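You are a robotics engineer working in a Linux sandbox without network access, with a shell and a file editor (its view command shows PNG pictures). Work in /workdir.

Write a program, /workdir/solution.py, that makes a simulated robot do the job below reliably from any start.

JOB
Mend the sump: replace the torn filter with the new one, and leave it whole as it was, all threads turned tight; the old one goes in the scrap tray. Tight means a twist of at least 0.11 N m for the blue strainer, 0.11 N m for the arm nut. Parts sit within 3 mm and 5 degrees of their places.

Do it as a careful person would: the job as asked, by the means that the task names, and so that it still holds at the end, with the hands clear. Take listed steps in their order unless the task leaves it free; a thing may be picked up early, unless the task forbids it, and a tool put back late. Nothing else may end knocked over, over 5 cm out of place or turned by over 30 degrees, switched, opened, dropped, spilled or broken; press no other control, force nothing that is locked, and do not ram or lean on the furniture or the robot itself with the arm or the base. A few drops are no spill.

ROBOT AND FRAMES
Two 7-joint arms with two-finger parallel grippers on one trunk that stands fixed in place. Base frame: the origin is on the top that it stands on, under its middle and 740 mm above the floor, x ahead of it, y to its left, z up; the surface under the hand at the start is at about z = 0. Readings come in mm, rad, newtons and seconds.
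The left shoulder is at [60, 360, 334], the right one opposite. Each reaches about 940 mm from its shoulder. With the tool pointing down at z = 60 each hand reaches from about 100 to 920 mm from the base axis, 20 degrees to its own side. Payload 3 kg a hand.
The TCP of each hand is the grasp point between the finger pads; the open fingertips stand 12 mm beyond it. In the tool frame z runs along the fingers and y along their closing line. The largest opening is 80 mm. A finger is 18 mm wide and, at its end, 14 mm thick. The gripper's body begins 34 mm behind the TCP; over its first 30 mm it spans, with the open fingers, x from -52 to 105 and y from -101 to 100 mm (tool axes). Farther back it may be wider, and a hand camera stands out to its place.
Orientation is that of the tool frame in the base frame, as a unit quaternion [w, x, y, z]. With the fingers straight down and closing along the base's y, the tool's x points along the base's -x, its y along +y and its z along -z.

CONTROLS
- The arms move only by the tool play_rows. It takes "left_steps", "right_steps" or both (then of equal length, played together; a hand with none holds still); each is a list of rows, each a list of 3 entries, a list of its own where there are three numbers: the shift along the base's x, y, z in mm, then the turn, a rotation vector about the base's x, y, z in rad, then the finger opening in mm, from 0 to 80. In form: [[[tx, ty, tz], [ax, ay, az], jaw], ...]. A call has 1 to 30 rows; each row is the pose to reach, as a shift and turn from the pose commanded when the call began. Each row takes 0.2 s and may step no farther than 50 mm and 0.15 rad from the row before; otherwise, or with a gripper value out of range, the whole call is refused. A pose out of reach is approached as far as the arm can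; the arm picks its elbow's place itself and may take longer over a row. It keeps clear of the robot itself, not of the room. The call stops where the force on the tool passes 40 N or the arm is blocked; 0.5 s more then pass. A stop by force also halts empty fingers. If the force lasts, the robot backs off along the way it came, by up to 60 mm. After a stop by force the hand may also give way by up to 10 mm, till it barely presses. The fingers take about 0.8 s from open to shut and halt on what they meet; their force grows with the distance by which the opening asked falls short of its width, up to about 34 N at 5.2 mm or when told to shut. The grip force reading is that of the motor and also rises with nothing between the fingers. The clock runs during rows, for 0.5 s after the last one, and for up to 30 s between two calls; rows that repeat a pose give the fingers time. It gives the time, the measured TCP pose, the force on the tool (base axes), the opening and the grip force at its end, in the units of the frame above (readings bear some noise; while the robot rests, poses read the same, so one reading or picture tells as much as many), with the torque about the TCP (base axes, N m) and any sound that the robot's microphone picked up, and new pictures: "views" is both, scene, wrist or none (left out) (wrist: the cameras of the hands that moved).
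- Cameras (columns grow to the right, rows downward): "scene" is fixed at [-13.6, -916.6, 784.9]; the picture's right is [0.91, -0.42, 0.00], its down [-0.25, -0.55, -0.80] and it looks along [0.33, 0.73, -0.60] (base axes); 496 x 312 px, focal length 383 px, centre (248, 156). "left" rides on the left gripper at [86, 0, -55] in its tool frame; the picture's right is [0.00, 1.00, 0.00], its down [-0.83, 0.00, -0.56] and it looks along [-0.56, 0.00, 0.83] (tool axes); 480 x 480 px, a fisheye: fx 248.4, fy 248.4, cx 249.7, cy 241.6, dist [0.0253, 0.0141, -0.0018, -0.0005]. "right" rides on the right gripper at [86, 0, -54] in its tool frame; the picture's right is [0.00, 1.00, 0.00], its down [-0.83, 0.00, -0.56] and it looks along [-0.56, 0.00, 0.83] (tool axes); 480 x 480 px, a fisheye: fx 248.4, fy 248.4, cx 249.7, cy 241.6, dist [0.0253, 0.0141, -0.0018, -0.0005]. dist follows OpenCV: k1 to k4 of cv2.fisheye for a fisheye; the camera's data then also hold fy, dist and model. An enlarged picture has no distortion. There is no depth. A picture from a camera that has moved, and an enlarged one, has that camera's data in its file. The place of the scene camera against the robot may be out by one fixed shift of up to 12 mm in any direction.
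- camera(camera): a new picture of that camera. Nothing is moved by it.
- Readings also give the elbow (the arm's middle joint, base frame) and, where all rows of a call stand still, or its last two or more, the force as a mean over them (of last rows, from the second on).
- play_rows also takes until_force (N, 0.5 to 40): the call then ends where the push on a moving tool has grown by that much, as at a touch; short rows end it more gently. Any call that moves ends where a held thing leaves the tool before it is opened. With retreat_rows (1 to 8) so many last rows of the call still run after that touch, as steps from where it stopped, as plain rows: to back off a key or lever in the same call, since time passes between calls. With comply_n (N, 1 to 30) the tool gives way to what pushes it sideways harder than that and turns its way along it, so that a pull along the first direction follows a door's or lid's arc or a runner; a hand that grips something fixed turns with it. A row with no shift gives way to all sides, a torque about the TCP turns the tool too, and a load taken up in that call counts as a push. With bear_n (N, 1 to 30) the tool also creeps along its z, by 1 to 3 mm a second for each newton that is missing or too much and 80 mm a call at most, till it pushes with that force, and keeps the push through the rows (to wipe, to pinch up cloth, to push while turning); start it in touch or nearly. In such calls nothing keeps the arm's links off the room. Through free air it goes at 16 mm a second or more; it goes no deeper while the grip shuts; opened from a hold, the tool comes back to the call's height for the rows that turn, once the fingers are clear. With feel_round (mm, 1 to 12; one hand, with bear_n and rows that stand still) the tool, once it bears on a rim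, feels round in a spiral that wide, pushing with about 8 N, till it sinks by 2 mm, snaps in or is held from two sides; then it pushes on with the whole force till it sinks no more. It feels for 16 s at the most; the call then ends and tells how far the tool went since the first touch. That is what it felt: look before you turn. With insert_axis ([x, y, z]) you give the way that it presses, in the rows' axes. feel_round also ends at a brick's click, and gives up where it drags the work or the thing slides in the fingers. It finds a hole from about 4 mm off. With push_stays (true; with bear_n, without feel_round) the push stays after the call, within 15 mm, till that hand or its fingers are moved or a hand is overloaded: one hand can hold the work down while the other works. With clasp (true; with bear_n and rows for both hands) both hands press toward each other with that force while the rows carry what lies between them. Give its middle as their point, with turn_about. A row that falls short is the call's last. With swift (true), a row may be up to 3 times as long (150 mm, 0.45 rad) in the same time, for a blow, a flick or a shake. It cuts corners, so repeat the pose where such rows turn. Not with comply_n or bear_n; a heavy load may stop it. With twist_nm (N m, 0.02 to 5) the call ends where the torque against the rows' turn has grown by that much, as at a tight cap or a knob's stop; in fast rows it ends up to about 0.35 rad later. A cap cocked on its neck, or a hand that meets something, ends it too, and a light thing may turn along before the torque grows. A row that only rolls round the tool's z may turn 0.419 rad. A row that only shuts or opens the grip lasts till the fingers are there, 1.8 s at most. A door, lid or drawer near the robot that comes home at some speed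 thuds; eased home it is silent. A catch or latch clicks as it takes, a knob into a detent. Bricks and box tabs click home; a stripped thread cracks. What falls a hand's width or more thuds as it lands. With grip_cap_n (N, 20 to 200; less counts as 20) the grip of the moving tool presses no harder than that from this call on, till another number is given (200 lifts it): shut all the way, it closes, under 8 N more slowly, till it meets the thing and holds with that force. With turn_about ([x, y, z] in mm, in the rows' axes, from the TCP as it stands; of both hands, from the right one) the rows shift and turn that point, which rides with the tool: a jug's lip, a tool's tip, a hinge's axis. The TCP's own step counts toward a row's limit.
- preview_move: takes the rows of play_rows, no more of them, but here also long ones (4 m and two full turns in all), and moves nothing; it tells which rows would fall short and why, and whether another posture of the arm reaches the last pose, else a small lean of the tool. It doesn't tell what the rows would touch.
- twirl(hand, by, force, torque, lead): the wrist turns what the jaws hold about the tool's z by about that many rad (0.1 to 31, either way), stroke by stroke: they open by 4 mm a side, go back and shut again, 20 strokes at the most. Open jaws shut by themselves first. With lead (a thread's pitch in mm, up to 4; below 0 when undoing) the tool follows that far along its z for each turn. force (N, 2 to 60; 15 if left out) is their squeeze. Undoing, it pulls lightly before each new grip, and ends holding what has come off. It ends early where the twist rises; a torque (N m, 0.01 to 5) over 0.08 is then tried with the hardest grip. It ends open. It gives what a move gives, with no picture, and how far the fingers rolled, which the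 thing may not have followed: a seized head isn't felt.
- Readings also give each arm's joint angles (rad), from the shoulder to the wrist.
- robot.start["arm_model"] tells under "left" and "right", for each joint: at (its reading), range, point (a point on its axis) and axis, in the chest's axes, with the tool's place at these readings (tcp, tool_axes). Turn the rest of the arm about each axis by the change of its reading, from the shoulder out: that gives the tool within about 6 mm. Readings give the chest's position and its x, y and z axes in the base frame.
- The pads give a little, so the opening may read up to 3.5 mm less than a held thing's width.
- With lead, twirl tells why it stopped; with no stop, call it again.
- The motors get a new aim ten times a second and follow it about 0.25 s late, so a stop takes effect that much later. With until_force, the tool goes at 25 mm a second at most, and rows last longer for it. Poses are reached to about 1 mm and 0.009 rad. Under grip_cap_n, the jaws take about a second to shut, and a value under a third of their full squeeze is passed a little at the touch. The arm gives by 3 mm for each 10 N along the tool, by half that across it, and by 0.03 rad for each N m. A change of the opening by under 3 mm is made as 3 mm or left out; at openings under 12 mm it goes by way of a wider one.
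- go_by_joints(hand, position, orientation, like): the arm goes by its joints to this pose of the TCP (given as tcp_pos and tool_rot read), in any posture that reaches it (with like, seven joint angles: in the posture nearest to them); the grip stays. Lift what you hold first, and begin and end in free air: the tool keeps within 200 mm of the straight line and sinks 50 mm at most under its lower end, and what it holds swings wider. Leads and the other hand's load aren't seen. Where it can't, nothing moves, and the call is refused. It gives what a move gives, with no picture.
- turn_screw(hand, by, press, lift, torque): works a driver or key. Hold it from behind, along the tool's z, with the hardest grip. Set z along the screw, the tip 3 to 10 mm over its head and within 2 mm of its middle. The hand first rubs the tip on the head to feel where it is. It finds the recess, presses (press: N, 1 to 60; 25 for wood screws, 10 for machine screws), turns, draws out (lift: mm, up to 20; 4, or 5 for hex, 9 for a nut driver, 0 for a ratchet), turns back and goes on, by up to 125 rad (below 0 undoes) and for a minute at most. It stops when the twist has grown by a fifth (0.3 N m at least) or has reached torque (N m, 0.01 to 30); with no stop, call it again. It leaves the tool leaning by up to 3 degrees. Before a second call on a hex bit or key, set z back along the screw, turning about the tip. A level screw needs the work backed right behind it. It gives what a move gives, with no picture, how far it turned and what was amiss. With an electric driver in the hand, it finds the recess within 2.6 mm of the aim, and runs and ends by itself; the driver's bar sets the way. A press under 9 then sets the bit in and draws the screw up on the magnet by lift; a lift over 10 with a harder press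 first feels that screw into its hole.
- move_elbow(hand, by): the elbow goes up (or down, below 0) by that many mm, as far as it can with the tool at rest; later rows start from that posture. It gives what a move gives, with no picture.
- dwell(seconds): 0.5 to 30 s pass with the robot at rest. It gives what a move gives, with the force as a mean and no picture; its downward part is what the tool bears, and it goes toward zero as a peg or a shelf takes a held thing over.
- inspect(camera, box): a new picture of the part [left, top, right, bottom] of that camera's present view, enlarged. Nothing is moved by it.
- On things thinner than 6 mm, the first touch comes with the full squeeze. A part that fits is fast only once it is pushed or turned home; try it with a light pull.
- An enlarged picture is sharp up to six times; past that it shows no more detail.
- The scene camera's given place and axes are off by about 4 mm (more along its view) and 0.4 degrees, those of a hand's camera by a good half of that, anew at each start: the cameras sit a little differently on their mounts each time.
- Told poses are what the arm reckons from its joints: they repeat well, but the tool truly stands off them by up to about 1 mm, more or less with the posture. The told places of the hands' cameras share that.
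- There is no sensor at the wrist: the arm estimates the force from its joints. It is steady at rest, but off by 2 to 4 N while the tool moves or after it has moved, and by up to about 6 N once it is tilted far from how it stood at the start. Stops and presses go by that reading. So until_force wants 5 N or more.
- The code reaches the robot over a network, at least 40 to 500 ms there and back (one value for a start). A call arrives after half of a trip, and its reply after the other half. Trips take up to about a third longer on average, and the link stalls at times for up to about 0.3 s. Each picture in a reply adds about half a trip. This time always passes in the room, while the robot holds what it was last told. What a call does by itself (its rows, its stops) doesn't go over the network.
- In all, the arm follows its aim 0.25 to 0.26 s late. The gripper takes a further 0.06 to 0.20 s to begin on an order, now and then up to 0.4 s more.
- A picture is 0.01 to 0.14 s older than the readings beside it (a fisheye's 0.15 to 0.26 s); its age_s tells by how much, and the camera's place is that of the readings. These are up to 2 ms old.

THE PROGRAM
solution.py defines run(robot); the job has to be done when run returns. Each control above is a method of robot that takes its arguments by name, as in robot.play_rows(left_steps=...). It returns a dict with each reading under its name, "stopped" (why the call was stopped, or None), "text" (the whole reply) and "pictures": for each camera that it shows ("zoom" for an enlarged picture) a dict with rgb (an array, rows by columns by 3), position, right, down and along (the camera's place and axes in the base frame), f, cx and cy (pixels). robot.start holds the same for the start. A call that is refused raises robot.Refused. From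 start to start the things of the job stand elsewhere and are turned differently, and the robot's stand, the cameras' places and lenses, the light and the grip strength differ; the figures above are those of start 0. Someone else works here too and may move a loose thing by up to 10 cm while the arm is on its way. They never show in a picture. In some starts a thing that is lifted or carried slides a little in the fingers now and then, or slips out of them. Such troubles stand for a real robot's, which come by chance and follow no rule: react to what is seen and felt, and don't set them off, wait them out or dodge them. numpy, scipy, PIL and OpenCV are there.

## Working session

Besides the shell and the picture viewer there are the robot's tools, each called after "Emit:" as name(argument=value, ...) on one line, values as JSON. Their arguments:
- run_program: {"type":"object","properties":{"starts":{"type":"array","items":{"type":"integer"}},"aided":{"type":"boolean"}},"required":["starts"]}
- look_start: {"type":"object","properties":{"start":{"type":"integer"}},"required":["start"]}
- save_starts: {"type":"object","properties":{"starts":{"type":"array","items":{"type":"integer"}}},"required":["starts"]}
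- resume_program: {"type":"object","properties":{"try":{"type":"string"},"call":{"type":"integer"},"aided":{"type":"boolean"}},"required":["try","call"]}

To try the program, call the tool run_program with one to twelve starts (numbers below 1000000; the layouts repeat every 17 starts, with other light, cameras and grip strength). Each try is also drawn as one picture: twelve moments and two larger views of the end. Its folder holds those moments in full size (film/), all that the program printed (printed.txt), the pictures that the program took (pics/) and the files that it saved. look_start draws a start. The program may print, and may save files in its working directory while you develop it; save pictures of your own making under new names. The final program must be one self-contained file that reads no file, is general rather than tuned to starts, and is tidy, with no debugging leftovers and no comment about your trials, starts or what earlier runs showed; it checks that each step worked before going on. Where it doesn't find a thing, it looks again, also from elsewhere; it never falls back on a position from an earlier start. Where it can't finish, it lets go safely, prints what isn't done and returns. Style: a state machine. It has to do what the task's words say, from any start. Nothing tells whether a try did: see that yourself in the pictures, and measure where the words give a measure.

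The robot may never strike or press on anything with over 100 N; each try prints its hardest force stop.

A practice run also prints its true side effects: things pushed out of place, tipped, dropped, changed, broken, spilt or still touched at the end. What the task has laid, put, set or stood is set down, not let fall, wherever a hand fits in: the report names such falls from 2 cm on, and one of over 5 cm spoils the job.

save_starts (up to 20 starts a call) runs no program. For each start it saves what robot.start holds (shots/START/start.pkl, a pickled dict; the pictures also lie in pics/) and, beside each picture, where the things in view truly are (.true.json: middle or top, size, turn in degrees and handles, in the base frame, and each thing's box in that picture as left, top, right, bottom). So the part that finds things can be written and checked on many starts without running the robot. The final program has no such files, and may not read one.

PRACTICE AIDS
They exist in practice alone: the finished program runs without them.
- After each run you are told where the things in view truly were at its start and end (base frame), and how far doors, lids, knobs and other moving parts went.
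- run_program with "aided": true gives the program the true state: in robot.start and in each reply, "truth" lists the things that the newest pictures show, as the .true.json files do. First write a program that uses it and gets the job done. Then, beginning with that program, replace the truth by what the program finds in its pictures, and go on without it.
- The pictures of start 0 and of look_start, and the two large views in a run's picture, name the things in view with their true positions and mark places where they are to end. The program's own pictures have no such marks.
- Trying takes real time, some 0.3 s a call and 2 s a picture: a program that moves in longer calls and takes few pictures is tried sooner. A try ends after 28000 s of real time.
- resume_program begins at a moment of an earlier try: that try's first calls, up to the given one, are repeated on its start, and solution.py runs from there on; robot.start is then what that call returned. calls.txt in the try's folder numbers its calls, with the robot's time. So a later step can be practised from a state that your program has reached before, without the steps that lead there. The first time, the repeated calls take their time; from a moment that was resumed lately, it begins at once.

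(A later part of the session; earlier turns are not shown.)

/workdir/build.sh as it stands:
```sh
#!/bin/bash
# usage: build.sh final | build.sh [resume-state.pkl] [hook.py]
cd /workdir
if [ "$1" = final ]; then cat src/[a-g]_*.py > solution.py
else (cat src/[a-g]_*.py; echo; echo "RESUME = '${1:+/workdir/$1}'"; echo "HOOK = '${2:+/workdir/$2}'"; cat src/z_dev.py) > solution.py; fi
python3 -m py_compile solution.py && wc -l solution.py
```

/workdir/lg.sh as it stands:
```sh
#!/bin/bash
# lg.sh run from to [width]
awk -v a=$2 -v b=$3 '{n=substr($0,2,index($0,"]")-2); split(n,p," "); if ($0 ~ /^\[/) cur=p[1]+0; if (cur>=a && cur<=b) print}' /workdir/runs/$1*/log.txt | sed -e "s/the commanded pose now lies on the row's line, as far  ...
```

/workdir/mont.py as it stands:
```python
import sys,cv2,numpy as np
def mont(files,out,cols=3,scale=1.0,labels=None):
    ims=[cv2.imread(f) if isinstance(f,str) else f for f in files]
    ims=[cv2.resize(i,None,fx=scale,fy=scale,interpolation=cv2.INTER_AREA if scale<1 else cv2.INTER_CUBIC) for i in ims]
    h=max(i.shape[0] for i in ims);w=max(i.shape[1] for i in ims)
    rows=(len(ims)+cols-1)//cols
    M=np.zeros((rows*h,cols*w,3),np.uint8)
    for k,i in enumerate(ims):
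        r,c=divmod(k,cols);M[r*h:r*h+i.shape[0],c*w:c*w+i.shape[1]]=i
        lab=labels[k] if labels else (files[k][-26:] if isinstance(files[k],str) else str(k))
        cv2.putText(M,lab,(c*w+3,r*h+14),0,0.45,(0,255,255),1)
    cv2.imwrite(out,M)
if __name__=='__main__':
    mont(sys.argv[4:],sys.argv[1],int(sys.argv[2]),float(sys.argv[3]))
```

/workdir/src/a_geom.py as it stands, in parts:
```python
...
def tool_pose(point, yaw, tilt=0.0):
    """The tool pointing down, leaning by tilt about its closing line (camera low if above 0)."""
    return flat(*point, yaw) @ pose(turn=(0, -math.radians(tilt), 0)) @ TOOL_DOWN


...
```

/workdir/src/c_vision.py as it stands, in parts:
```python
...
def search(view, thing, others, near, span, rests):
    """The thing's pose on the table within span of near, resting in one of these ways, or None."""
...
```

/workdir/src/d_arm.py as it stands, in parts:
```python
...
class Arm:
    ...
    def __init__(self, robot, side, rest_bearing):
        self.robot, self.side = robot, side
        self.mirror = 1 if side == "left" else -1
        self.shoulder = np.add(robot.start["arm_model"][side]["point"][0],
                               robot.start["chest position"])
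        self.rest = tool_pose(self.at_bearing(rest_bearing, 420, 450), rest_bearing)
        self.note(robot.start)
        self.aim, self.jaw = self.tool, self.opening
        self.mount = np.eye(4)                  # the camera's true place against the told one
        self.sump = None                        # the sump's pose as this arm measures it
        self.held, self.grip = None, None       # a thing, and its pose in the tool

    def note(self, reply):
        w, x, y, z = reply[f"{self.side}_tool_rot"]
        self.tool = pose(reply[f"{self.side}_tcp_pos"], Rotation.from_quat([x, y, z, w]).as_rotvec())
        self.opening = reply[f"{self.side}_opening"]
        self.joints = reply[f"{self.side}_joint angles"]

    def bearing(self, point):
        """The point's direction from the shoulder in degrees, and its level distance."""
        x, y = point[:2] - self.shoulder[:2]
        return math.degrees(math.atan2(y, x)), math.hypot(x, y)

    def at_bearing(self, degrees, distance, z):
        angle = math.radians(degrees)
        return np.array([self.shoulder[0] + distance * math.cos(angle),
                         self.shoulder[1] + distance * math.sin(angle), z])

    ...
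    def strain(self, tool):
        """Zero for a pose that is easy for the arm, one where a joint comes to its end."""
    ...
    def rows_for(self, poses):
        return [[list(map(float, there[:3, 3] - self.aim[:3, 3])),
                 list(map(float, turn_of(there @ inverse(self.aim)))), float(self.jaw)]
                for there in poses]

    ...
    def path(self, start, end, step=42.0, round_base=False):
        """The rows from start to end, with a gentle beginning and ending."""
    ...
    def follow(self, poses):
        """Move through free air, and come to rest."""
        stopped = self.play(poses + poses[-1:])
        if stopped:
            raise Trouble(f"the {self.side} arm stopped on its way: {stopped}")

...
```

Emit:
run_program(starts=[1,2,3,7,11,14], aided=true)

```text
start 1: the program ran to its end; ended at 2 s after 3 calls; force stops 0; side effects: none; picture: runs/016_start1/film.png
truly, at the start (base frame, mm): filter middle [148.0, -210.0, 29.0], turned 145.0 degrees; steel screen middle [370.0, -100.0, 81.0], turned -90.0 degrees; spray arm middle [370.0, -145.0, 123.0], turned -90.0 degrees; blue strainer middle [370.0, -60.0, 72.0], turned -90.0 degrees; arm nut middle [370.0, -145.0, 146.0], turned -90.0 degrees; scrap tray top [469.0, -356.0, 4.0], turned -59.0 degrees; sump leaflet middle [603.0, 118.0, 133.0], turned -87.0 degrees; scrap tray middle [469.0, -356.0, 14.0], turned -59.0 degrees
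truly, at the end (base frame, mm): filter middle [148.0, -210.0, 29.0], turned 145.0 degrees; steel screen middle [370.0, -100.0, 81.0], turned -90.0 degrees; spray arm middle [370.0, -145.0, 123.0], turned -90.0 degrees; blue strainer middle [370.0, -60.0, 72.0], turned -90.0 degrees; arm nut middle [370.0, -145.0, 146.0], turned -90.0 degrees; scrap tray top [469.0, -356.0, 4.0], turned -59.0 degrees; sump leaflet middle [603.0, 118.0, 133.0], turned -87.0 degrees; scrap tray middle [469.0, -356.0, 14.0], turned -59.0 degrees
0 0.0 SURVEY
travel(arm, self.lookouts(arm)[0 if arm is self.right else 1])
    ~~~~~~~~~~~^^^^^^^^^^^^^^^^^^^^^^^^^^^^^^^^^^^^^^^^^^^^^^^^^^^^^^^^
  File "solution.py", line 937, in travel
    self.retire(other)
    ~~~~~~~~~~~^^^^^^^
  File "solution.py", line 942, in retire
    arm.follow(self.bench.route(arm, arm.rest))
    ~~~~~~~~~~^^^^^^^^^^^^^^^^^^^^^^^^^^^^^^^^^
  File "solution.py", line 674, in follow
    stopped = self.play(poses + poses[-1:])
  File "solution.py", line 640, in play
    reply = self.robot.play_rows(**{f"{self.side}_steps": self.rows_for(now)}, **options)
  File "solution.py", line 1331, in call
    try: rep = f(**kw)
               ~^^^^^^
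           ~~~~~~~~~~~~^^
Refused: 80.1 is not a number from 0 to 80

start 2: the program ran to its end; ended at 2 s after 3 calls; force stops 0; side effects: none; picture: runs/016_start2/film.png
truly, at the start (base frame, mm): filter middle [133.0, -210.0, 29.0], turned -41.0 degrees; steel screen middle [370.0, -100.0, 81.0], turned -90.0 degrees; spray arm middle [370.0, -145.0, 123.0], turned -90.0 degrees; blue strainer middle [370.0, -60.0, 72.0], turned -90.0 degrees; arm nut middle [370.0, -145.0, 146.0], turned -90.0 degrees; scrap tray top [262.0, -428.0, 4.0], turned 10.0 degrees; sump leaflet middle [590.0, 130.0, 133.0], turned -78.0 degrees; scrap tray middle [262.0, -428.0, 14.0], turned 10.0 degrees
truly, at the end (base frame, mm): filter middle [133.0, -210.0, 29.0], turned -41.0 degrees; steel screen middle [370.0, -100.0, 81.0], turned -90.0 degrees; spray arm middle [370.0, -145.0, 123.0], turned -90.0 degrees; blue strainer middle [370.0, -60.0, 72.0], turned -90.0 degrees; arm nut middle [370.0, -145.0, 146.0], turned -90.0 degrees; scrap tray top [262.0, -428.0, 4.0], turned 10.0 degrees; sump leaflet middle [590.0, 130.0, 133.0], turned -78.0 degrees; scrap tray middle [262.0, -428.0, 14.0], turned 10.0 degrees
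0 0.0 SURVEY
travel(arm, self.lookouts(arm)[0 if arm is self.right else 1])
    ~~~~~~~~~~~^^^^^^^^^^^^^^^^^^^^^^^^^^^^^^^^^^^^^^^^^^^^^^^^^^^^^^^^
  File "solution.py", line 937, in travel
    self.retire(other)
    ~~~~~~~~~~~^^^^^^^
  File "solution.py", line 942, in retire
    arm.follow(self.bench.route(arm, arm.rest))
    ~~~~~~~~~~^^^^^^^^^^^^^^^^^^^^^^^^^^^^^^^^^
  File "solution.py", line 674, in follow
    stopped = self.play(poses + poses[-1:])
  File "solution.py", line 640, in play
    reply = self.robot.play_rows(**{f"{self.side}_steps": self.rows_for(now)}, **options)
  File "solution.py", line 1331, in call
    try: rep = f(**kw)
               ~^^^^^^
           ~~~~~~~~~~~~^^
Refused: 80.1 is not a number from 0 to 80

start 3: the program ran to its end; ended at 219 s after 141 calls; force stops 0; side effects: dw nut is still touched; picture: runs/016_start3/film.png
truly, at the start (base frame, mm): filter middle [245.0, -350.0, 29.0], turned 87.0 degrees; steel screen middle [370.0, -150.0, 81.0], turned -90.0 degrees; spray arm middle [370.0, -195.0, 123.0], turned -90.0 degrees; blue strainer middle [370.0, -110.0, 72.0], turned -90.0 degrees; arm nut middle [370.0, -195.0, 146.0], turned -90.0 degrees; scrap tray top [523.0, -362.0, 4.0], turned -125.0 degrees; sump leaflet middle [586.0, 138.0, 133.0], turned -90.0 degrees
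truly, at the end (base frame, mm): filter middle [245.0, -350.0, 29.0], turned 87.0 degrees; steel screen middle [370.0, -150.0, 81.0], turned -90.0 degrees; spray arm middle [370.0, -195.0, 123.0], turned -90.0 degrees; blue strainer middle [370.0, -110.0, 72.0], turned -90.0 degrees; arm nut middle [215.0, -236.0, 175.0], turned -90.0 degrees; scrap tray top [523.0, -362.0, 4.0], turned -125.0 degrees; scrap tray middle [523.0, -362.0, 14.0], turned -125.0 degrees
0 0.0 SURVEY
23 44.6 NUT_OFF
~~~~~~^^^^^^^^^^^
  File "solution.py", line 1262, in remove
    self.set_down(arm, self.bench.spot(thing, [Stance(arm, arm.grip)], arm.aim[:3, 3],
    ~~~~~~~~~~~~~^^^^^^^^^^^^^^^^^^^^^^^^^^^^^^^^^^^^^^^^^^^^^^^^^^^^^^^^^^^^^^^^^^^^^
                                       self.kept_free))
                                       ^^^^^^^^^^^^^^^^
  File "solution.py", line 1369, in g
    t0 = time.process_time(); r = f(self, *a, **k)
                                  ~^^^^^^^^^^^^^^^
  File "solution.py", line 1192, in set_down
    self.travel(arm, tool)
    ~~~~~~~~~~~^^^^^^^^^^^
  File "solution.py", line 938, in travel
    arm.follow(self.bench.route(arm, target))
    ~~~~~~~~~~^^^^^^^^^^^^^^^^^^^^^^^^^^^^^^^
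  File "solution.py", line 676, in follow
    raise Trouble(f"the {self.side} arm stopped on its way: {stopped}")
<run_path>.Trouble: the left arm stopped on its way: out of reach

start 7: the program ran to its end; ended at 216 s after 141 calls; force stops 0; side effects: dw nut is still touched; picture: runs/016_start7/film.png
truly, at the start (base frame, mm): filter middle [235.0, -485.0, 29.0], turned 67.0 degrees; steel screen middle [370.0, -200.0, 81.0], turned -90.0 degrees; spray arm middle [370.0, -245.0, 123.0], turned -90.0 degrees; blue strainer middle [370.0, -160.0, 72.0], turned -90.0 degrees; arm nut middle [370.0, -245.0, 146.0], turned -90.0 degrees; scrap tray top [479.0, -492.0, 4.0], turned -106.0 degrees; scrap tray middle [479.0, -492.0, 14.0], turned -106.0 degrees; sump leaflet middle [577.0, 149.0, 133.0], turned -72.0 degrees
truly, at the end (base frame, mm): filter middle [235.0, -485.0, 29.0], turned 67.0 degrees; steel screen middle [370.0, -200.0, 81.0], turned -90.0 degrees; spray arm middle [370.0, -245.0, 123.0], turned -90.0 degrees; blue strainer middle [370.0, -160.0, 72.0], turned -90.0 degrees; arm nut middle [216.0, -240.0, 176.0], turned -105.0 degrees; scrap tray top [479.0, -492.0, 4.0], turned -106.0 degrees; scrap tray middle [479.0, -492.0, 14.0], turned -106.0 degrees
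0 0.0 SURVEY
23 42.8 NUT_OFF
~~~~~~^^^^^^^^^^^
  File "solution.py", line 1262, in remove
    self.set_down(arm, self.bench.spot(thing, [Stance(arm, arm.grip)], arm.aim[:3, 3],
    ~~~~~~~~~~~~~^^^^^^^^^^^^^^^^^^^^^^^^^^^^^^^^^^^^^^^^^^^^^^^^^^^^^^^^^^^^^^^^^^^^^
                                       self.kept_free))
                                       ^^^^^^^^^^^^^^^^
  File "solution.py", line 1369, in g
    t0 = time.process_time(); r = f(self, *a, **k)
                                  ~^^^^^^^^^^^^^^^
  File "solution.py", line 1192, in set_down
    self.travel(arm, tool)
    ~~~~~~~~~~~^^^^^^^^^^^
  File "solution.py", line 938, in travel
    arm.follow(self.bench.route(arm, target))
    ~~~~~~~~~~^^^^^^^^^^^^^^^^^^^^^^^^^^^^^^^
  File "solution.py", line 676, in follow
    raise Trouble(f"the {self.side} arm stopped on its way: {stopped}")
<run_path>.Trouble: the left arm stopped on its way: out of reach

start 11: the program ran to its end; ended at 224 s after 145 calls; force stops 0; side effects: dw nut is still touched; picture: runs/016_start11/film.png
truly, at the start (base frame, mm): filter middle [80.0, -187.0, 29.0], turned -116.0 degrees; steel screen middle [320.0, -50.0, 81.0], turned -90.0 degrees; spray arm middle [320.0, -95.0, 123.0], turned -90.0 degrees; blue strainer middle [320.0, -10.0, 72.0], turned -90.0 degrees; arm nut middle [320.0, -95.0, 146.0], turned -90.0 degrees; scrap tray top [391.0, -289.0, 4.0], turned 62.0 degrees; sump leaflet middle [513.0, 285.0, 133.0], turned -86.0 degrees; scrap tray middle [391.0, -289.0, 14.0], turned 62.0 degrees
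truly, at the end (base frame, mm): filter middle [80.0, -187.0, 29.0], turned -116.0 degrees; steel screen middle [320.0, -50.0, 81.0], turned -90.0 degrees; spray arm middle [320.0, -95.0, 123.0], turned -90.0 degrees; blue strainer middle [320.0, -10.0, 72.0], turned -90.0 degrees; arm nut middle [225.0, -254.0, 174.0], turned -101.0 degrees; scrap tray middle [391.0, -289.0, 14.0], turned 62.0 degrees
0 0.0 SURVEY
27 54.6 NUT_OFF
~~~~~~^^^^^^^^^^^
  File "solution.py", line 1262, in remove
    self.set_down(arm, self.bench.spot(thing, [Stance(arm, arm.grip)], arm.aim[:3, 3],
    ~~~~~~~~~~~~~^^^^^^^^^^^^^^^^^^^^^^^^^^^^^^^^^^^^^^^^^^^^^^^^^^^^^^^^^^^^^^^^^^^^^
                                       self.kept_free))
                                       ^^^^^^^^^^^^^^^^
  File "solution.py", line 1369, in g
    t0 = time.process_time(); r = f(self, *a, **k)
                                  ~^^^^^^^^^^^^^^^
  File "solution.py", line 1192, in set_down
    self.travel(arm, tool)
    ~~~~~~~~~~~^^^^^^^^^^^
  File "solution.py", line 938, in travel
    arm.follow(self.bench.route(arm, target))
    ~~~~~~~~~~^^^^^^^^^^^^^^^^^^^^^^^^^^^^^^^
  File "solution.py", line 676, in follow
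    raise Trouble(f"the {self.side} arm stopped on its way: {stopped}")
<run_path>.Trouble: the left arm stopped on its way: out of reach

start 14: the program ran to its end; ended at 1 s after 3 calls; force stops 0; side effects: none; picture: runs/016_start14/film.png
truly, at the start (base frame, mm): filter middle [316.0, -443.0, 29.0], turned 9.0 degrees; steel screen middle [320.0, -250.0, 81.0], turned -90.0 degrees; spray arm middle [320.0, -295.0, 123.0], turned -90.0 degrees; blue strainer middle [320.0, -210.0, 72.0], turned -90.0 degrees; arm nut middle [320.0, -295.0, 146.0], turned -90.0 degrees; scrap tray top [176.0, -617.0, 4.0], turned 42.0 degrees; sump leaflet middle [579.0, -5.0, 133.0], turned -89.0 degrees
truly, at the end (base frame, mm): filter middle [316.0, -443.0, 29.0], turned 9.0 degrees; steel screen middle [320.0, -250.0, 81.0], turned -90.0 degrees; spray arm middle [320.0, -295.0, 123.0], turned -90.0 degrees; blue strainer middle [320.0, -210.0, 72.0], turned -90.0 degrees; arm nut middle [320.0, -295.0, 146.0], turned -90.0 degrees; scrap tray top [176.0, -617.0, 4.0], turned 42.0 degrees; sump leaflet middle [579.0, -5.0, 133.0], turned -89.0 degrees
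0 0.0 SURVEY
travel(arm, self.lookouts(arm)[0 if arm is self.right else 1])
    ~~~~~~~~~~~^^^^^^^^^^^^^^^^^^^^^^^^^^^^^^^^^^^^^^^^^^^^^^^^^^^^^^^^
  File "solution.py", line 937, in travel
    self.retire(other)
    ~~~~~~~~~~~^^^^^^^
  File "solution.py", line 942, in retire
    arm.follow(self.bench.route(arm, arm.rest))
    ~~~~~~~~~~^^^^^^^^^^^^^^^^^^^^^^^^^^^^^^^^^
  File "solution.py", line 674, in follow
    stopped = self.play(poses + poses[-1:])
  File "solution.py", line 640, in play
    reply = self.robot.play_rows(**{f"{self.side}_steps": self.rows_for(now)}, **options)
  File "solution.py", line 1331, in call
    try: rep = f(**kw)
               ~^^^^^^
           ~~~~~~~~~~~~^^
Refused: 80.1 is not a number from 0 to 80
```

```bash
cd /workdir && ./lg.sh 016_start3 136 150 700 | head -12; ./lg.sh 016_start7 137 139 700 | head;  ./lg.sh 016_start11 141 143 700 | head; ./lg.sh 016_start11 0 27 260 | grep -v "follow\|look" | uniq; python3 mont.py tmp/a.png 3 1.2 $(ls runs/016_start3/film/* | tail -1) $(ls runs/016_start7/film/* | tail -1) $(ls runs/016_start11/film/* | tail -1); ls runs/016_start3/film
```

```text
[136 210.8] twist l 2 (370.2 -194.8 162.0 y-15.6 l0.2) F [2.9,-0.9,0.1] Tz -0.02 o 29.2 J [1.0,0.5,0.0,1.9,-0.0,0.8,0.8] 
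[137 212.5] feel l 5 {uf: 9} (368.6 -194.3 168.1 y-16.1 l0.3) F [1.3,1.0,0.6] Tz -0.17 o 29.2 J [1.0,0.5,0.0,1.9,-0.0,0.8,0.8] 
[137 212.5] unscrew [left] -> None 0.4s
[138 214.4] feel l 6 {uf: 20} (369.3 -195.3 189.6 y-16.1 l0.2) F [-0.4,0.7,-1.1] Tz -0.11 o 29.2 J [1.0,0.4,0.0,1.9,-0.0,0.9,0.8] 
[138 214.4] fetch [arm nut:None] -> left 0.4s
[138 214.4] spot [arm nut:None,[<left None inf>],[ 369.5 -194.7 189. ],[[200. -20. 0.]]] -> (200.0 -240.0 0.0 y-0.0 l0.0) 0.0s
[139 217.9] follow l 20 (214.4 -236.5 179.2 y-112.8 l0.1) F [1.7,2.4,-0.6] Tz -0.03 o 29.2 J [1.0,0.4,0.4,2.0,-0.2,0.8,-0.5] ['left hand out of reach,approached as far as the arm can: row 14 (row 14: the arm would meet the other arm; short by 9.0 mm and 0.087 rad)']
[139 217.9] Traceback (most recent call last):
 File "solution.py",line 1400,in run
 else: work_through(job,state)
 ~~~~~~~~~~~~^^^^^^^^^^^^
 File "solution.py",line 1307,in work_through
[137 210.0] feel l 5 {uf: 9} (370.3 -245.7 167.6 y-17.8 l0.4) F [-2.4,0.0,-0.6] Tz 0.14 o 29.6 J [1.1,0.6,-0.0,1.7,0.0,0.9,0.8] ['head pan,tilt: [-0.471,0.979]']
[137 210.0] unscrew [left] -> None 0.4s
[138 211.9] feel l 6 {uf: 20} (370.2 -245.3 188.3 y-17.8 l0.4) F [-3.0,-1.2,-1.3] Tz 0.03 o 29.6 J [1.1,0.6,-0.0,1.7,0.0,0.9,0.8] ['head pan,tilt: [-0.471,0.979]']
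[138 211.9] fetch [arm nut:None] -> left 0.4s
[138 211.9] spot [arm nut:None,[<left None inf>],[ 370.2 -245.9 189. ],[[380. 20. 0.]]] -> (200.0 -240.0 0.0 y-0.0 l0.0) 0.0s
[139 215.6] follow l 21 (216.1 -240.4 178.8 y-125.5 l0.1) F [-2.2,-1.2,-2.7] Tz 0.16 o 29.6 J [1.0,0.4,0.4,1.9,-0.2,0.8,-0.7] ['left hand out of reach,approached as far as the arm can: row 15 (row 15: the arm would meet the other arm; short by 10.0 mm and 0.122 rad)','head pan,tilt: [-0.471,0.979]']
[139 215.6] Traceback (most recent call last):
 File "solution.py",line 1400,in run
 else: work_through(job,state)
 ~~~~~~~~~~~~^^^^^^^^^^^^
[141 217.5] feel l 5 {uf: 9} (320.2 -95.2 168.4 y-15.4 l0.2) F [-1.0,-0.5,-3.4] Tz 0.01 o 30.2 J [0.7,0.2,0.4,2.3,-0.1,0.7,0.9] ['head pan,tilt: [-0.147,1.183]']
[141 217.5] unscrew [left] -> None 0.4s
[142 219.3] feel l 6 {uf: 20} (319.8 -95.4 189.6 y-15.4 l0.2) F [-1.6,0.7,-2.3] Tz -0.06 o 30.2 J [0.7,0.1,0.4,2.3,-0.1,0.7,0.8] ['head pan,tilt: [-0.147,1.183]']
[142 219.3] fetch [arm nut:None] -> left 0.4s
[142 219.3] spot [arm nut:None,[<left None inf>],[319.9 -95.4 189. ],[[500. -60. 0.]]] -> (220.0 -260.0 0.0 y-0.0 l0.0) 0.0s
[143 223.1] follow l 20 (225.5 -253.9 178.4 y-116.4 l0.2) F [-2.9,0.8,-1.3] Tz 0.0 o 30.2 J [0.7,0.5,0.6,1.9,-0.4,0.9,-0.5] ['left hand out of reach,approached as far as the arm can: row 15 (row 15: the arm would meet the other arm; short by 8.0 mm and 0.07 rad)','head pan,tilt: [-0.147,1.183]']
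[143 223.1] Traceback (most recent call last):
 File "solution.py",line 1400,in run
 else: work_through(job,state)
 ~~~~~~~~~~~~^^^^^^^^^^^^
[ 0 0.0] STATE SURVEY
[ 0 0.0] study [.,[sump:None,scrap tray:(396.4 -288.0 -0.0 y61.1 l0.0),filter:None]] -> None 0.9s
[ 0 0.0] study [.,[sump:None,scrap tray:(396.4 -288.0 -0.0 y61.1 l0.0),filter:None]] -> None 0.4s
[ 3 6.9] study [.,[sump:None]] -> None 1.1s
[ 5 11.8] study [.,[sump:(319.4 -48.9 0.0 y-0.4 l0.0)]] -> None 1.2s
[ 7 16.7] study [.,[sump:(319.4 -48.9 0.0 y-0.4 l0.0),scrap tray:(396.4 -288.0 -0.0 y61.1 l0.0),filter:None]] -> None 0.0s
[ 15 28.8] fit_sump [[.,.,.,.],(319.4 -48.9 0.0 y-0.4 l0.0),(0.0 0.0 0.0 y-0.0 l0.0)] -> [(319.9 -51.0 0.0 y-0.1 l0.0),0.85,(-1.6 -2.7 -0.8 y0.1 l0.2)] 0.4s
[ 15 28.8] study [.,[sump:(319.9 -51.0 0.0 y-0.1 l0.0),scrap tray:(396.4 -288.0 -0.0 y61.1 l0.0),filter:None]] -> None 0.0s
[ 15 28.8] study [.,[sump:(319.9 -51.0 0.0 y-0.1 l0.0),scrap tray:(396.4 -288.0 -0.0 y61.1 l0.0),filter:None]] -> None 0.1s
[ 15 28.8] study [.,[sump:(319.9 -51.0 0.0 y-0.1 l0.0),scrap tray:(396.4 -288.0 -0.0 y61.1 l0.0),filter:(78.7 -187.5 -0.0 y17.4 l0.0)]] -> None 0.1s
[ 15 28.8] study [.,[sump:(319.9 -51.0 0.0 y-0.1 l0.0),scrap tray:(396.4 -288.0 -0.0 y61.1 l0.0),filter:(78.7 -187.5 -0.0 y17.4 l0.0)]] -> None 0.0s
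[ 19 42.5] study [.,[sump:(319.9 -51.0 0.0 y-0.1 l0.0),scrap tray:(396.4 -288.0 -0.0 y61.1 l0.0),filter:(78.7 -187.5 -0.0 y17.4 l0.0)]] -> None 0.0s
[ 27 54.6] fit_sump [[.,.,.,.],(319.9 -51.0 0.0 y-0.1 l0.0),(0.0 0.0 0.0 y-0.0 l0.0)] -> [(320.2 -50.4 0.0 y-0.3 l0.0),0.91,(-0.5 -1.0 3.0 y-0.0 l0.3)] 0.4s
[ 27 54.6] study [.,[sump:(320.2 -50.4 0.0 y-0.3 l0.0),scrap tray:(396.4 -288.0 -0.0 y61.1 l0.0),filter:(78.7 -187.5 -0.0 y17.4 l0.0)]] -> None 0.0s
[ 27 54.6] spot [filter:(78.7 -187.5 -0.0 y17.4 l0.0),[<left None inf>,<right None inf>],[320.2 -50.4 0. ]] -> (500.0 -60.0 0.0 y-0.0 l0.0) 0.0s
[ 27 54.6] STATE NUT_OFF
[ 27 54.6] plan [arm nut:(319.9 -95.4 135.0 y-0.3 l0.0),None,False] -> [<left (319.9 -95.4 149.5 y-105.3 l0.0) 0.00>,None] 0.0s
00_0s.png
01_19s.png
02_39s.png
03_50s.png
04_67s.png
05_84s.png
06_101s.png
07_121s.png
08_143s.png
09_160s.png
10_191s.png
11_219s.png
```

View /workdir/tmp/a.png

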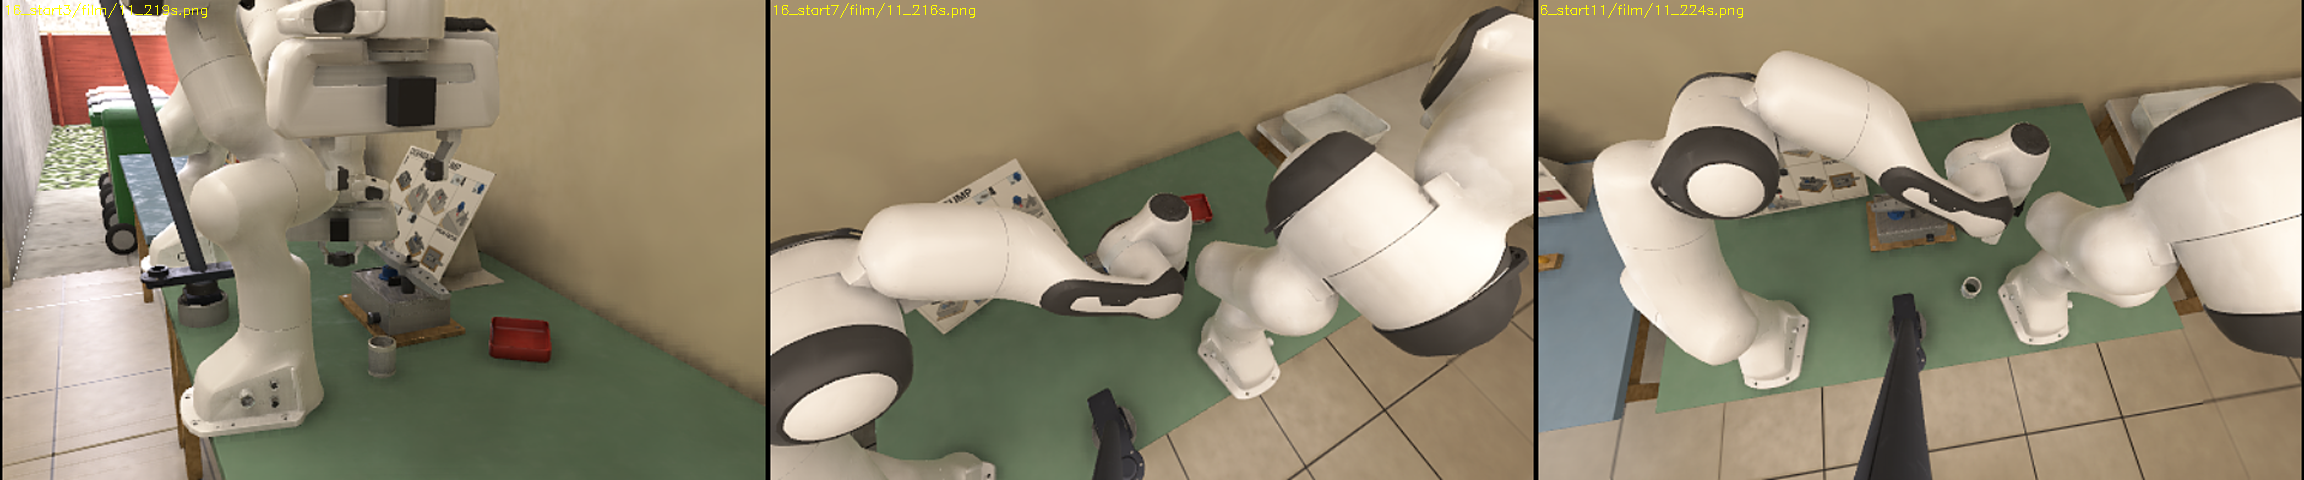

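```bash
cd /workdir && sed -i 's/self.aim, self.jaw = self.tool, self.opening$/self.aim, self.jaw = self.tool, 80.0/' src/d_arm.py && cat > hook.py <<'EOF'
import re
L,R=job.left,job.right
def prev(arm,poses):
    rep=robot.r.preview_move(**{f"{arm.side}_steps":arm.rows_for(poses)}); t=rep['text']
    if 'every row is in reach' in t: return None,''
    m=re.search(r'row (\d+)',t); 
    return (int(m.group(1)) if m else -1),t
def goto(arm,T,**k): arm.follow(arm.path(arm.aim,T,**k))
goto(L,tool_pose((400,50,400),-90))
shown=0
L.jaw=68
for b,r,z in ((-90,420,450),(-115,420,450),(-115,520,520),(-140,450,500)):
    goto(R,tool_pose(R.at_bearing(b,r,z),b),round_base=True)
    R.note(robot.move_elbow(hand='right',by=200)); R.aim=R.tool
    print('REST',b,r,z,np.round(R.joints,2))
    for tilt in (0,20,35):
      for zz in (52,110,170):
        out=[]
        for ang in (85,70,55,40,20,0,-20):
            ds=list(range(330,110,-10)); ps=[]
            for d in ds:
                p=R.at_bearing(ang,d,zz); ps.append(tool_pose(p,L.bearing(p)[0]+(-20 if tilt==0 else -25),tilt))
            k,t=prev(L,ps)
            if k is not None and shown<2: print(t[:700]); shown+=1
            out.append('%4s'%(ds[k-1] if k else '-')+('' if k is None or 'other arm' in t.split('\n')[0] else '*'))
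        print(' tilt',tilt,'z',zz,' '.join(out))
goto(R,tool_pose((400,-360,350),0),round_base=True)
goto(L,L.rest)
R.note(robot.move_elbow(hand='right',by=200)); R.aim=R.tool
R.jaw=68
for tilt in (0,-20,-35,-50):
  for zz in (52,110,170):
    out=[]
    for ang in (80,55,20,-30,-65):
        ds=list(range(380,120,-10)); ps=[tool_pose(R.at_bearing(ang,d,zz),ang,tilt) for d in ds]
        k,t=prev(R,ps); out.append('%4s(%.2f)'%((ds[k-1],R.strain(ps[k-1])) if k else ('-',0)))
    print('own tilt',tilt,'z',zz,' '.join(out), re.findall(r'row \d+:([^;]*)',t)[:1])
EOF
./build.sh "" hook.py
```

```text
1403 solution.py
```

Emit:
run_program(starts=[0])

```text
start 0: the program ran to its end; ended at 48 s after 324 calls; force stops 0; side effects: none; picture: runs/017_start0/film.png
truly, at the start (base frame, mm): filter middle [252.0, -309.0, 29.0], turned 118.0 degrees; steel screen middle [320.0, -50.0, 81.0], turned -90.0 degrees; spray arm middle [320.0, -95.0, 123.0], turned -90.0 degrees; blue strainer middle [320.0, -10.0, 72.0], turned -90.0 degrees; arm nut middle [320.0, -95.0, 146.0], turned -90.0 degrees; scrap tray top [361.0, -405.0, 4.0], turned -95.0 degrees; sump leaflet middle [564.0, 181.0, 133.0], turned -84.0 degrees; scrap tray middle [361.0, -405.0, 14.0], turned -95.0 degrees
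truly, at the end (base frame, mm): filter middle [252.0, -309.0, 29.0], turned 118.0 degrees; steel screen middle [320.0, -50.0, 81.0], turned -90.0 degrees; spray arm middle [320.0, -95.0, 123.0], turned -90.0 degrees; blue strainer middle [320.0, -10.0, 72.0], turned -90.0 degrees; arm nut middle [320.0, -95.0, 146.0], turned -90.0 degrees; scrap tray top [361.0, -405.0, 4.0], turned -95.0 degrees; scrap tray middle [361.0, -405.0, 14.0], turned -95.0 degrees
   -    -  140  170  330*
 tilt 35 z 52  330*    -  120  130*  150*  190*  330*
 tilt 35 z 110  330*    -  120*  130*  150*  190*  200*
 tilt 35 z 170    -    -    -    -    -  140  170
REST -115 520 520 [-1.46 -0.13 -0.5   1.72 -0.07  1.54  0.05]
 tilt 0 z 52  330*  150*  150*  150  190*  200*  330*
 tilt 0 z 110  330*  120  150  170  190  250  330*
 tilt 0 z 170  330*  130  150  170  190  260  330*
 tilt 20 z 52  330*  130*  130*  130*  170*  190*  330*
 tilt 20 z 110  330*    -    -  130*  170*  190*  330*
 tilt 20 z 170  260*    -    -    -  130  160  330*
 tilt 35 z 52  330*    -  120  130*  150*  190*  330*
 tilt 35 z 110  330*    -  120*  130*  150*  190*  200*
 tilt 35 z 170    -    -    -    -    -  140  170
REST -140 450 500 [-1.89 -0.38 -0.45  1.99 -0.16  1.5   0.14]
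 tilt 0 z 52  330*  150*  150*  150*  190*  200*  330*
 tilt 0 z 110  330*  120  120  150*  190*  210  330*
 tilt 0 z 170  330*  140  150  150  170  210  330*
 tilt 20 z 52  330*  130*  130*  130*  170*  190*  330*
 tilt 20 z 110  330*    -    -  130*  170*  190*  330*
 tilt 20 z 170  260*    -    -    -  120  150  330*
 tilt 35 z 52  330*    -  120*  130*  150*  190*  330*
 tilt 35 z 110  330*    -  120*  130*  150*  190*  200*
 tilt 35 z 170    -    -    -    -    -  140  160
own tilt 0 z 52  370(0.02)  220(1.53)  220(1.53)  220(1.53)  220(1.53) [' joint 4 at its end (1 is at the shoulder)']
own tilt 0 z 110  250(1.38)  250(1.38)  250(1.38)  250(1.38)  250(1.38) [' joint 4 at its end (1 is at the shoulder)']
own tilt 0 z 170  240(1.45)  240(1.45)  250(1.32)  240(1.45)  240(1.45) [' joint 2, 4 at its end (1 is at the shoulder)']
own tilt -20 z 52  350(0.06)  170(1.35)  170(1.35)  170(1.35)  170(1.35) [' joint 4 at its end (1 is at the shoulder)']
own tilt -20 z 110  180(1.35)  180(1.35)  180(1.35)  180(1.35)  180(1.35) [' joint 4 at its end (1 is at the shoulder)']
own tilt -20 z 170  160(1.46)  160(1.46)  170(1.34)  160(1.46)  160(1.46) [' joint 2, 4 at its end (1 is at the shoulder)']
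own tilt -35 z 52  340(0.09)  150(0.88)  150(0.88)  150(0.88)  150(0.88) [' joint 4 at its end (1 is at the shoulder)']
own tilt -35 z 110    -(0.00)    -(0.00)    -(0.00)    -(0.00)    -(0.00) []
own tilt -35 z 170    -(0.00)    -(0.00)    -(0.00)    -(0.00)    -(0.00) []
own tilt -50 z 52  340(0.12)    -(0.00)    -(0.00)    -(0.00)    -(0.00) []
own tilt -50 z 110    -(0.00)    -(0.00)    -(0.00)    -(0.00)    -(0.00) []
own tilt -50 z 170    -(0.00)    -(0.00)    -(0.00)    -(0.00)    -(0.00) []
```

```bash
cd /workdir && cat runs/017_start0/printed.txt | cut -c1-400
```

```text
REST -90 420 450 [-1.09 -0.48 -0.39  2.22 -0.18  1.38  0.16]
left hand would fall short: row 1, 2, 3, 4, 5, 6, 7, 8, 9, 10, 11, 12, 13, 14, 19, 20, 21, 22 (row 1: the arm would meet the robot's body; short by 36.0 mm and 0.017 rad; no clear posture reaches the last pose from here)
left hand would fall short: row 19, 20, 21, 22 (row 19: the arm would meet the other arm; short by 8.0 mm and 0.0 rad; no clear posture reaches the last pose from here)
 tilt 0 z 52  330*  150  170  180  190*  210  330*
 tilt 0 z 110  330*  160  180  190  190  260  330*
 tilt 0 z 170  330*  160  180  190  200  260  330*
 tilt 20 z 52  330*  130*  130*  130*  170*  190*  330*
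 tilt 20 z 110  330*    -    -  130*  170*  190*  330*
 tilt 20 z 170  260*    -  120  130  150  170  330*
 tilt 35 z 52  330*  130  120*  130  150*  190*  330*
 tilt 35 z 110  330*    -  120  150  150*  190*  200*
 tilt 35 z 170    -    -    -    -    -  140  260
REST -115 420 450 [-1.51 -0.49 -0.4   2.22 -0.19  1.39  0.18]
 tilt 0 z 52  330*  150*  150*  160  190*  200*  330*
 tilt 0 z 110  330*  130  150  170  190  260  330*
 tilt 0 z 170  330*  160  150  170  190  260  330*
 tilt 20 z 52  330*  130*  130*  130*  170*  190*  330*
 tilt 20 z 110  330*    -    -  130*  170*  190*  330*
 tilt 20 z 170  260*    -    -    -  140  170  330*
 tilt 35 z 52  330*    -  120  130*  150*  190*  330*
 tilt 35 z 110  330*    -  120*  130*  150*  190*  200*
 tilt 35 z 170    -    -    -    -    -  140  170
REST -115 520 520 [-1.46 -0.13 -0.5   1.72 -0.07  1.54  0.05]
 tilt 0 z 52  330*  150*  150*  150  190*  200*  330*
 tilt 0 z 110  330*  120  150  170  190  250  330*
 tilt 0 z 170  330*  130  150  170  190  260  330*
 tilt 20 z 52  330*  130*  130*  130*  170*  190*  330*
 tilt 20 z 110  330*    -    -  130*  170*  190*  330*
 tilt 20 z 170  260*    -    -    -  130  160  330*
 tilt 35 z 52  330*    -  120  130*  150*  190*  330*
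 tilt 35 z 110  330*    -  120*  130*  150*  190*  200*
 tilt 35 z 170    -    -    -    -    -  140  170
REST -140 450 500 [-1.89 -0.38 -0.45  1.99 -0.16  1.5   0.14]
 tilt 0 z 52  330*  150*  150*  150*  190*  200*  330*
 tilt 0 z 110  330*  120  120  150*  190*  210  330*
 tilt 0 z 170  330*  140  150  150  170  210  330*
 tilt 20 z 52  330*  130*  130*  130*  170*  190*  330*
 tilt 20 z 110  330*    -    -  130*  170*  190*  330*
 tilt 20 z 170  260*    -    -    -  120  150  330*
 tilt 35 z 52  330*    -  120*  130*  150*  190*  330*
 tilt 35 z 110  330*    -  120*  130*  150*  190*  200*
 tilt 35 z 170    -    -    -    -    -  140  160
own tilt 0 z 52  370(0.02)  220(1.53)  220(1.53)  220(1.53)  220(1.53) [' joint 4 at its end (1 is at the shoulder)']
own tilt 0 z 110  250(1.38)  250(1.38)  250(1.38)  250(1.38)  250(1.38) [' joint 4 at its end (1 is at the shoulder)']
own tilt 0 z 170  240(1.45)  240(1.45)  250(1.32)  240(1.45)  240(1.45) [' joint 2, 4 at its end (1 is at the shoulder)']
own tilt -20 z 52  350(0.06)  170(1.35)  170(1.35)  170(1.35)  170(1.35) [' joint 4 at its end (1 is at the shoulder)']
own tilt -20 z 110  180(1.35)  180(1.35)  180(1.35)  180(1.35)  180(1.35) [' joint 4 at its end (1 is at the shoulder)']
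own tilt -20 z 170  160(1.46)  160(1.46)  170(1.34)  160(1.46)  160(1.46) [' joint 2, 4 at its end (1 is at the shoulder)']
own tilt -35 z 52  340(0.09)  150(0.88)  150(0.88)  150(0.88)  150(0.88) [' joint 4 at its end (1 is at the shoulder)']
own tilt -35 z 110    -(0.00)    -(0.00)    -(0.00)    -(0.00)    -(0.00) []
own tilt -35 z 170    -(0.00)    -(0.00)    -(0.00)    -(0.00)    -(0.00) []
own tilt -50 z 52  340(0.12)    -(0.00)    -(0.00)    -(0.00)    -(0.00) []
own tilt -50 z 110    -(0.00)    -(0.00)    -(0.00)    -(0.00)    -(0.00) []
own tilt -50 z 170    -(0.00)    -(0.00)    -(0.00)    -(0.00)    -(0.00) []
```

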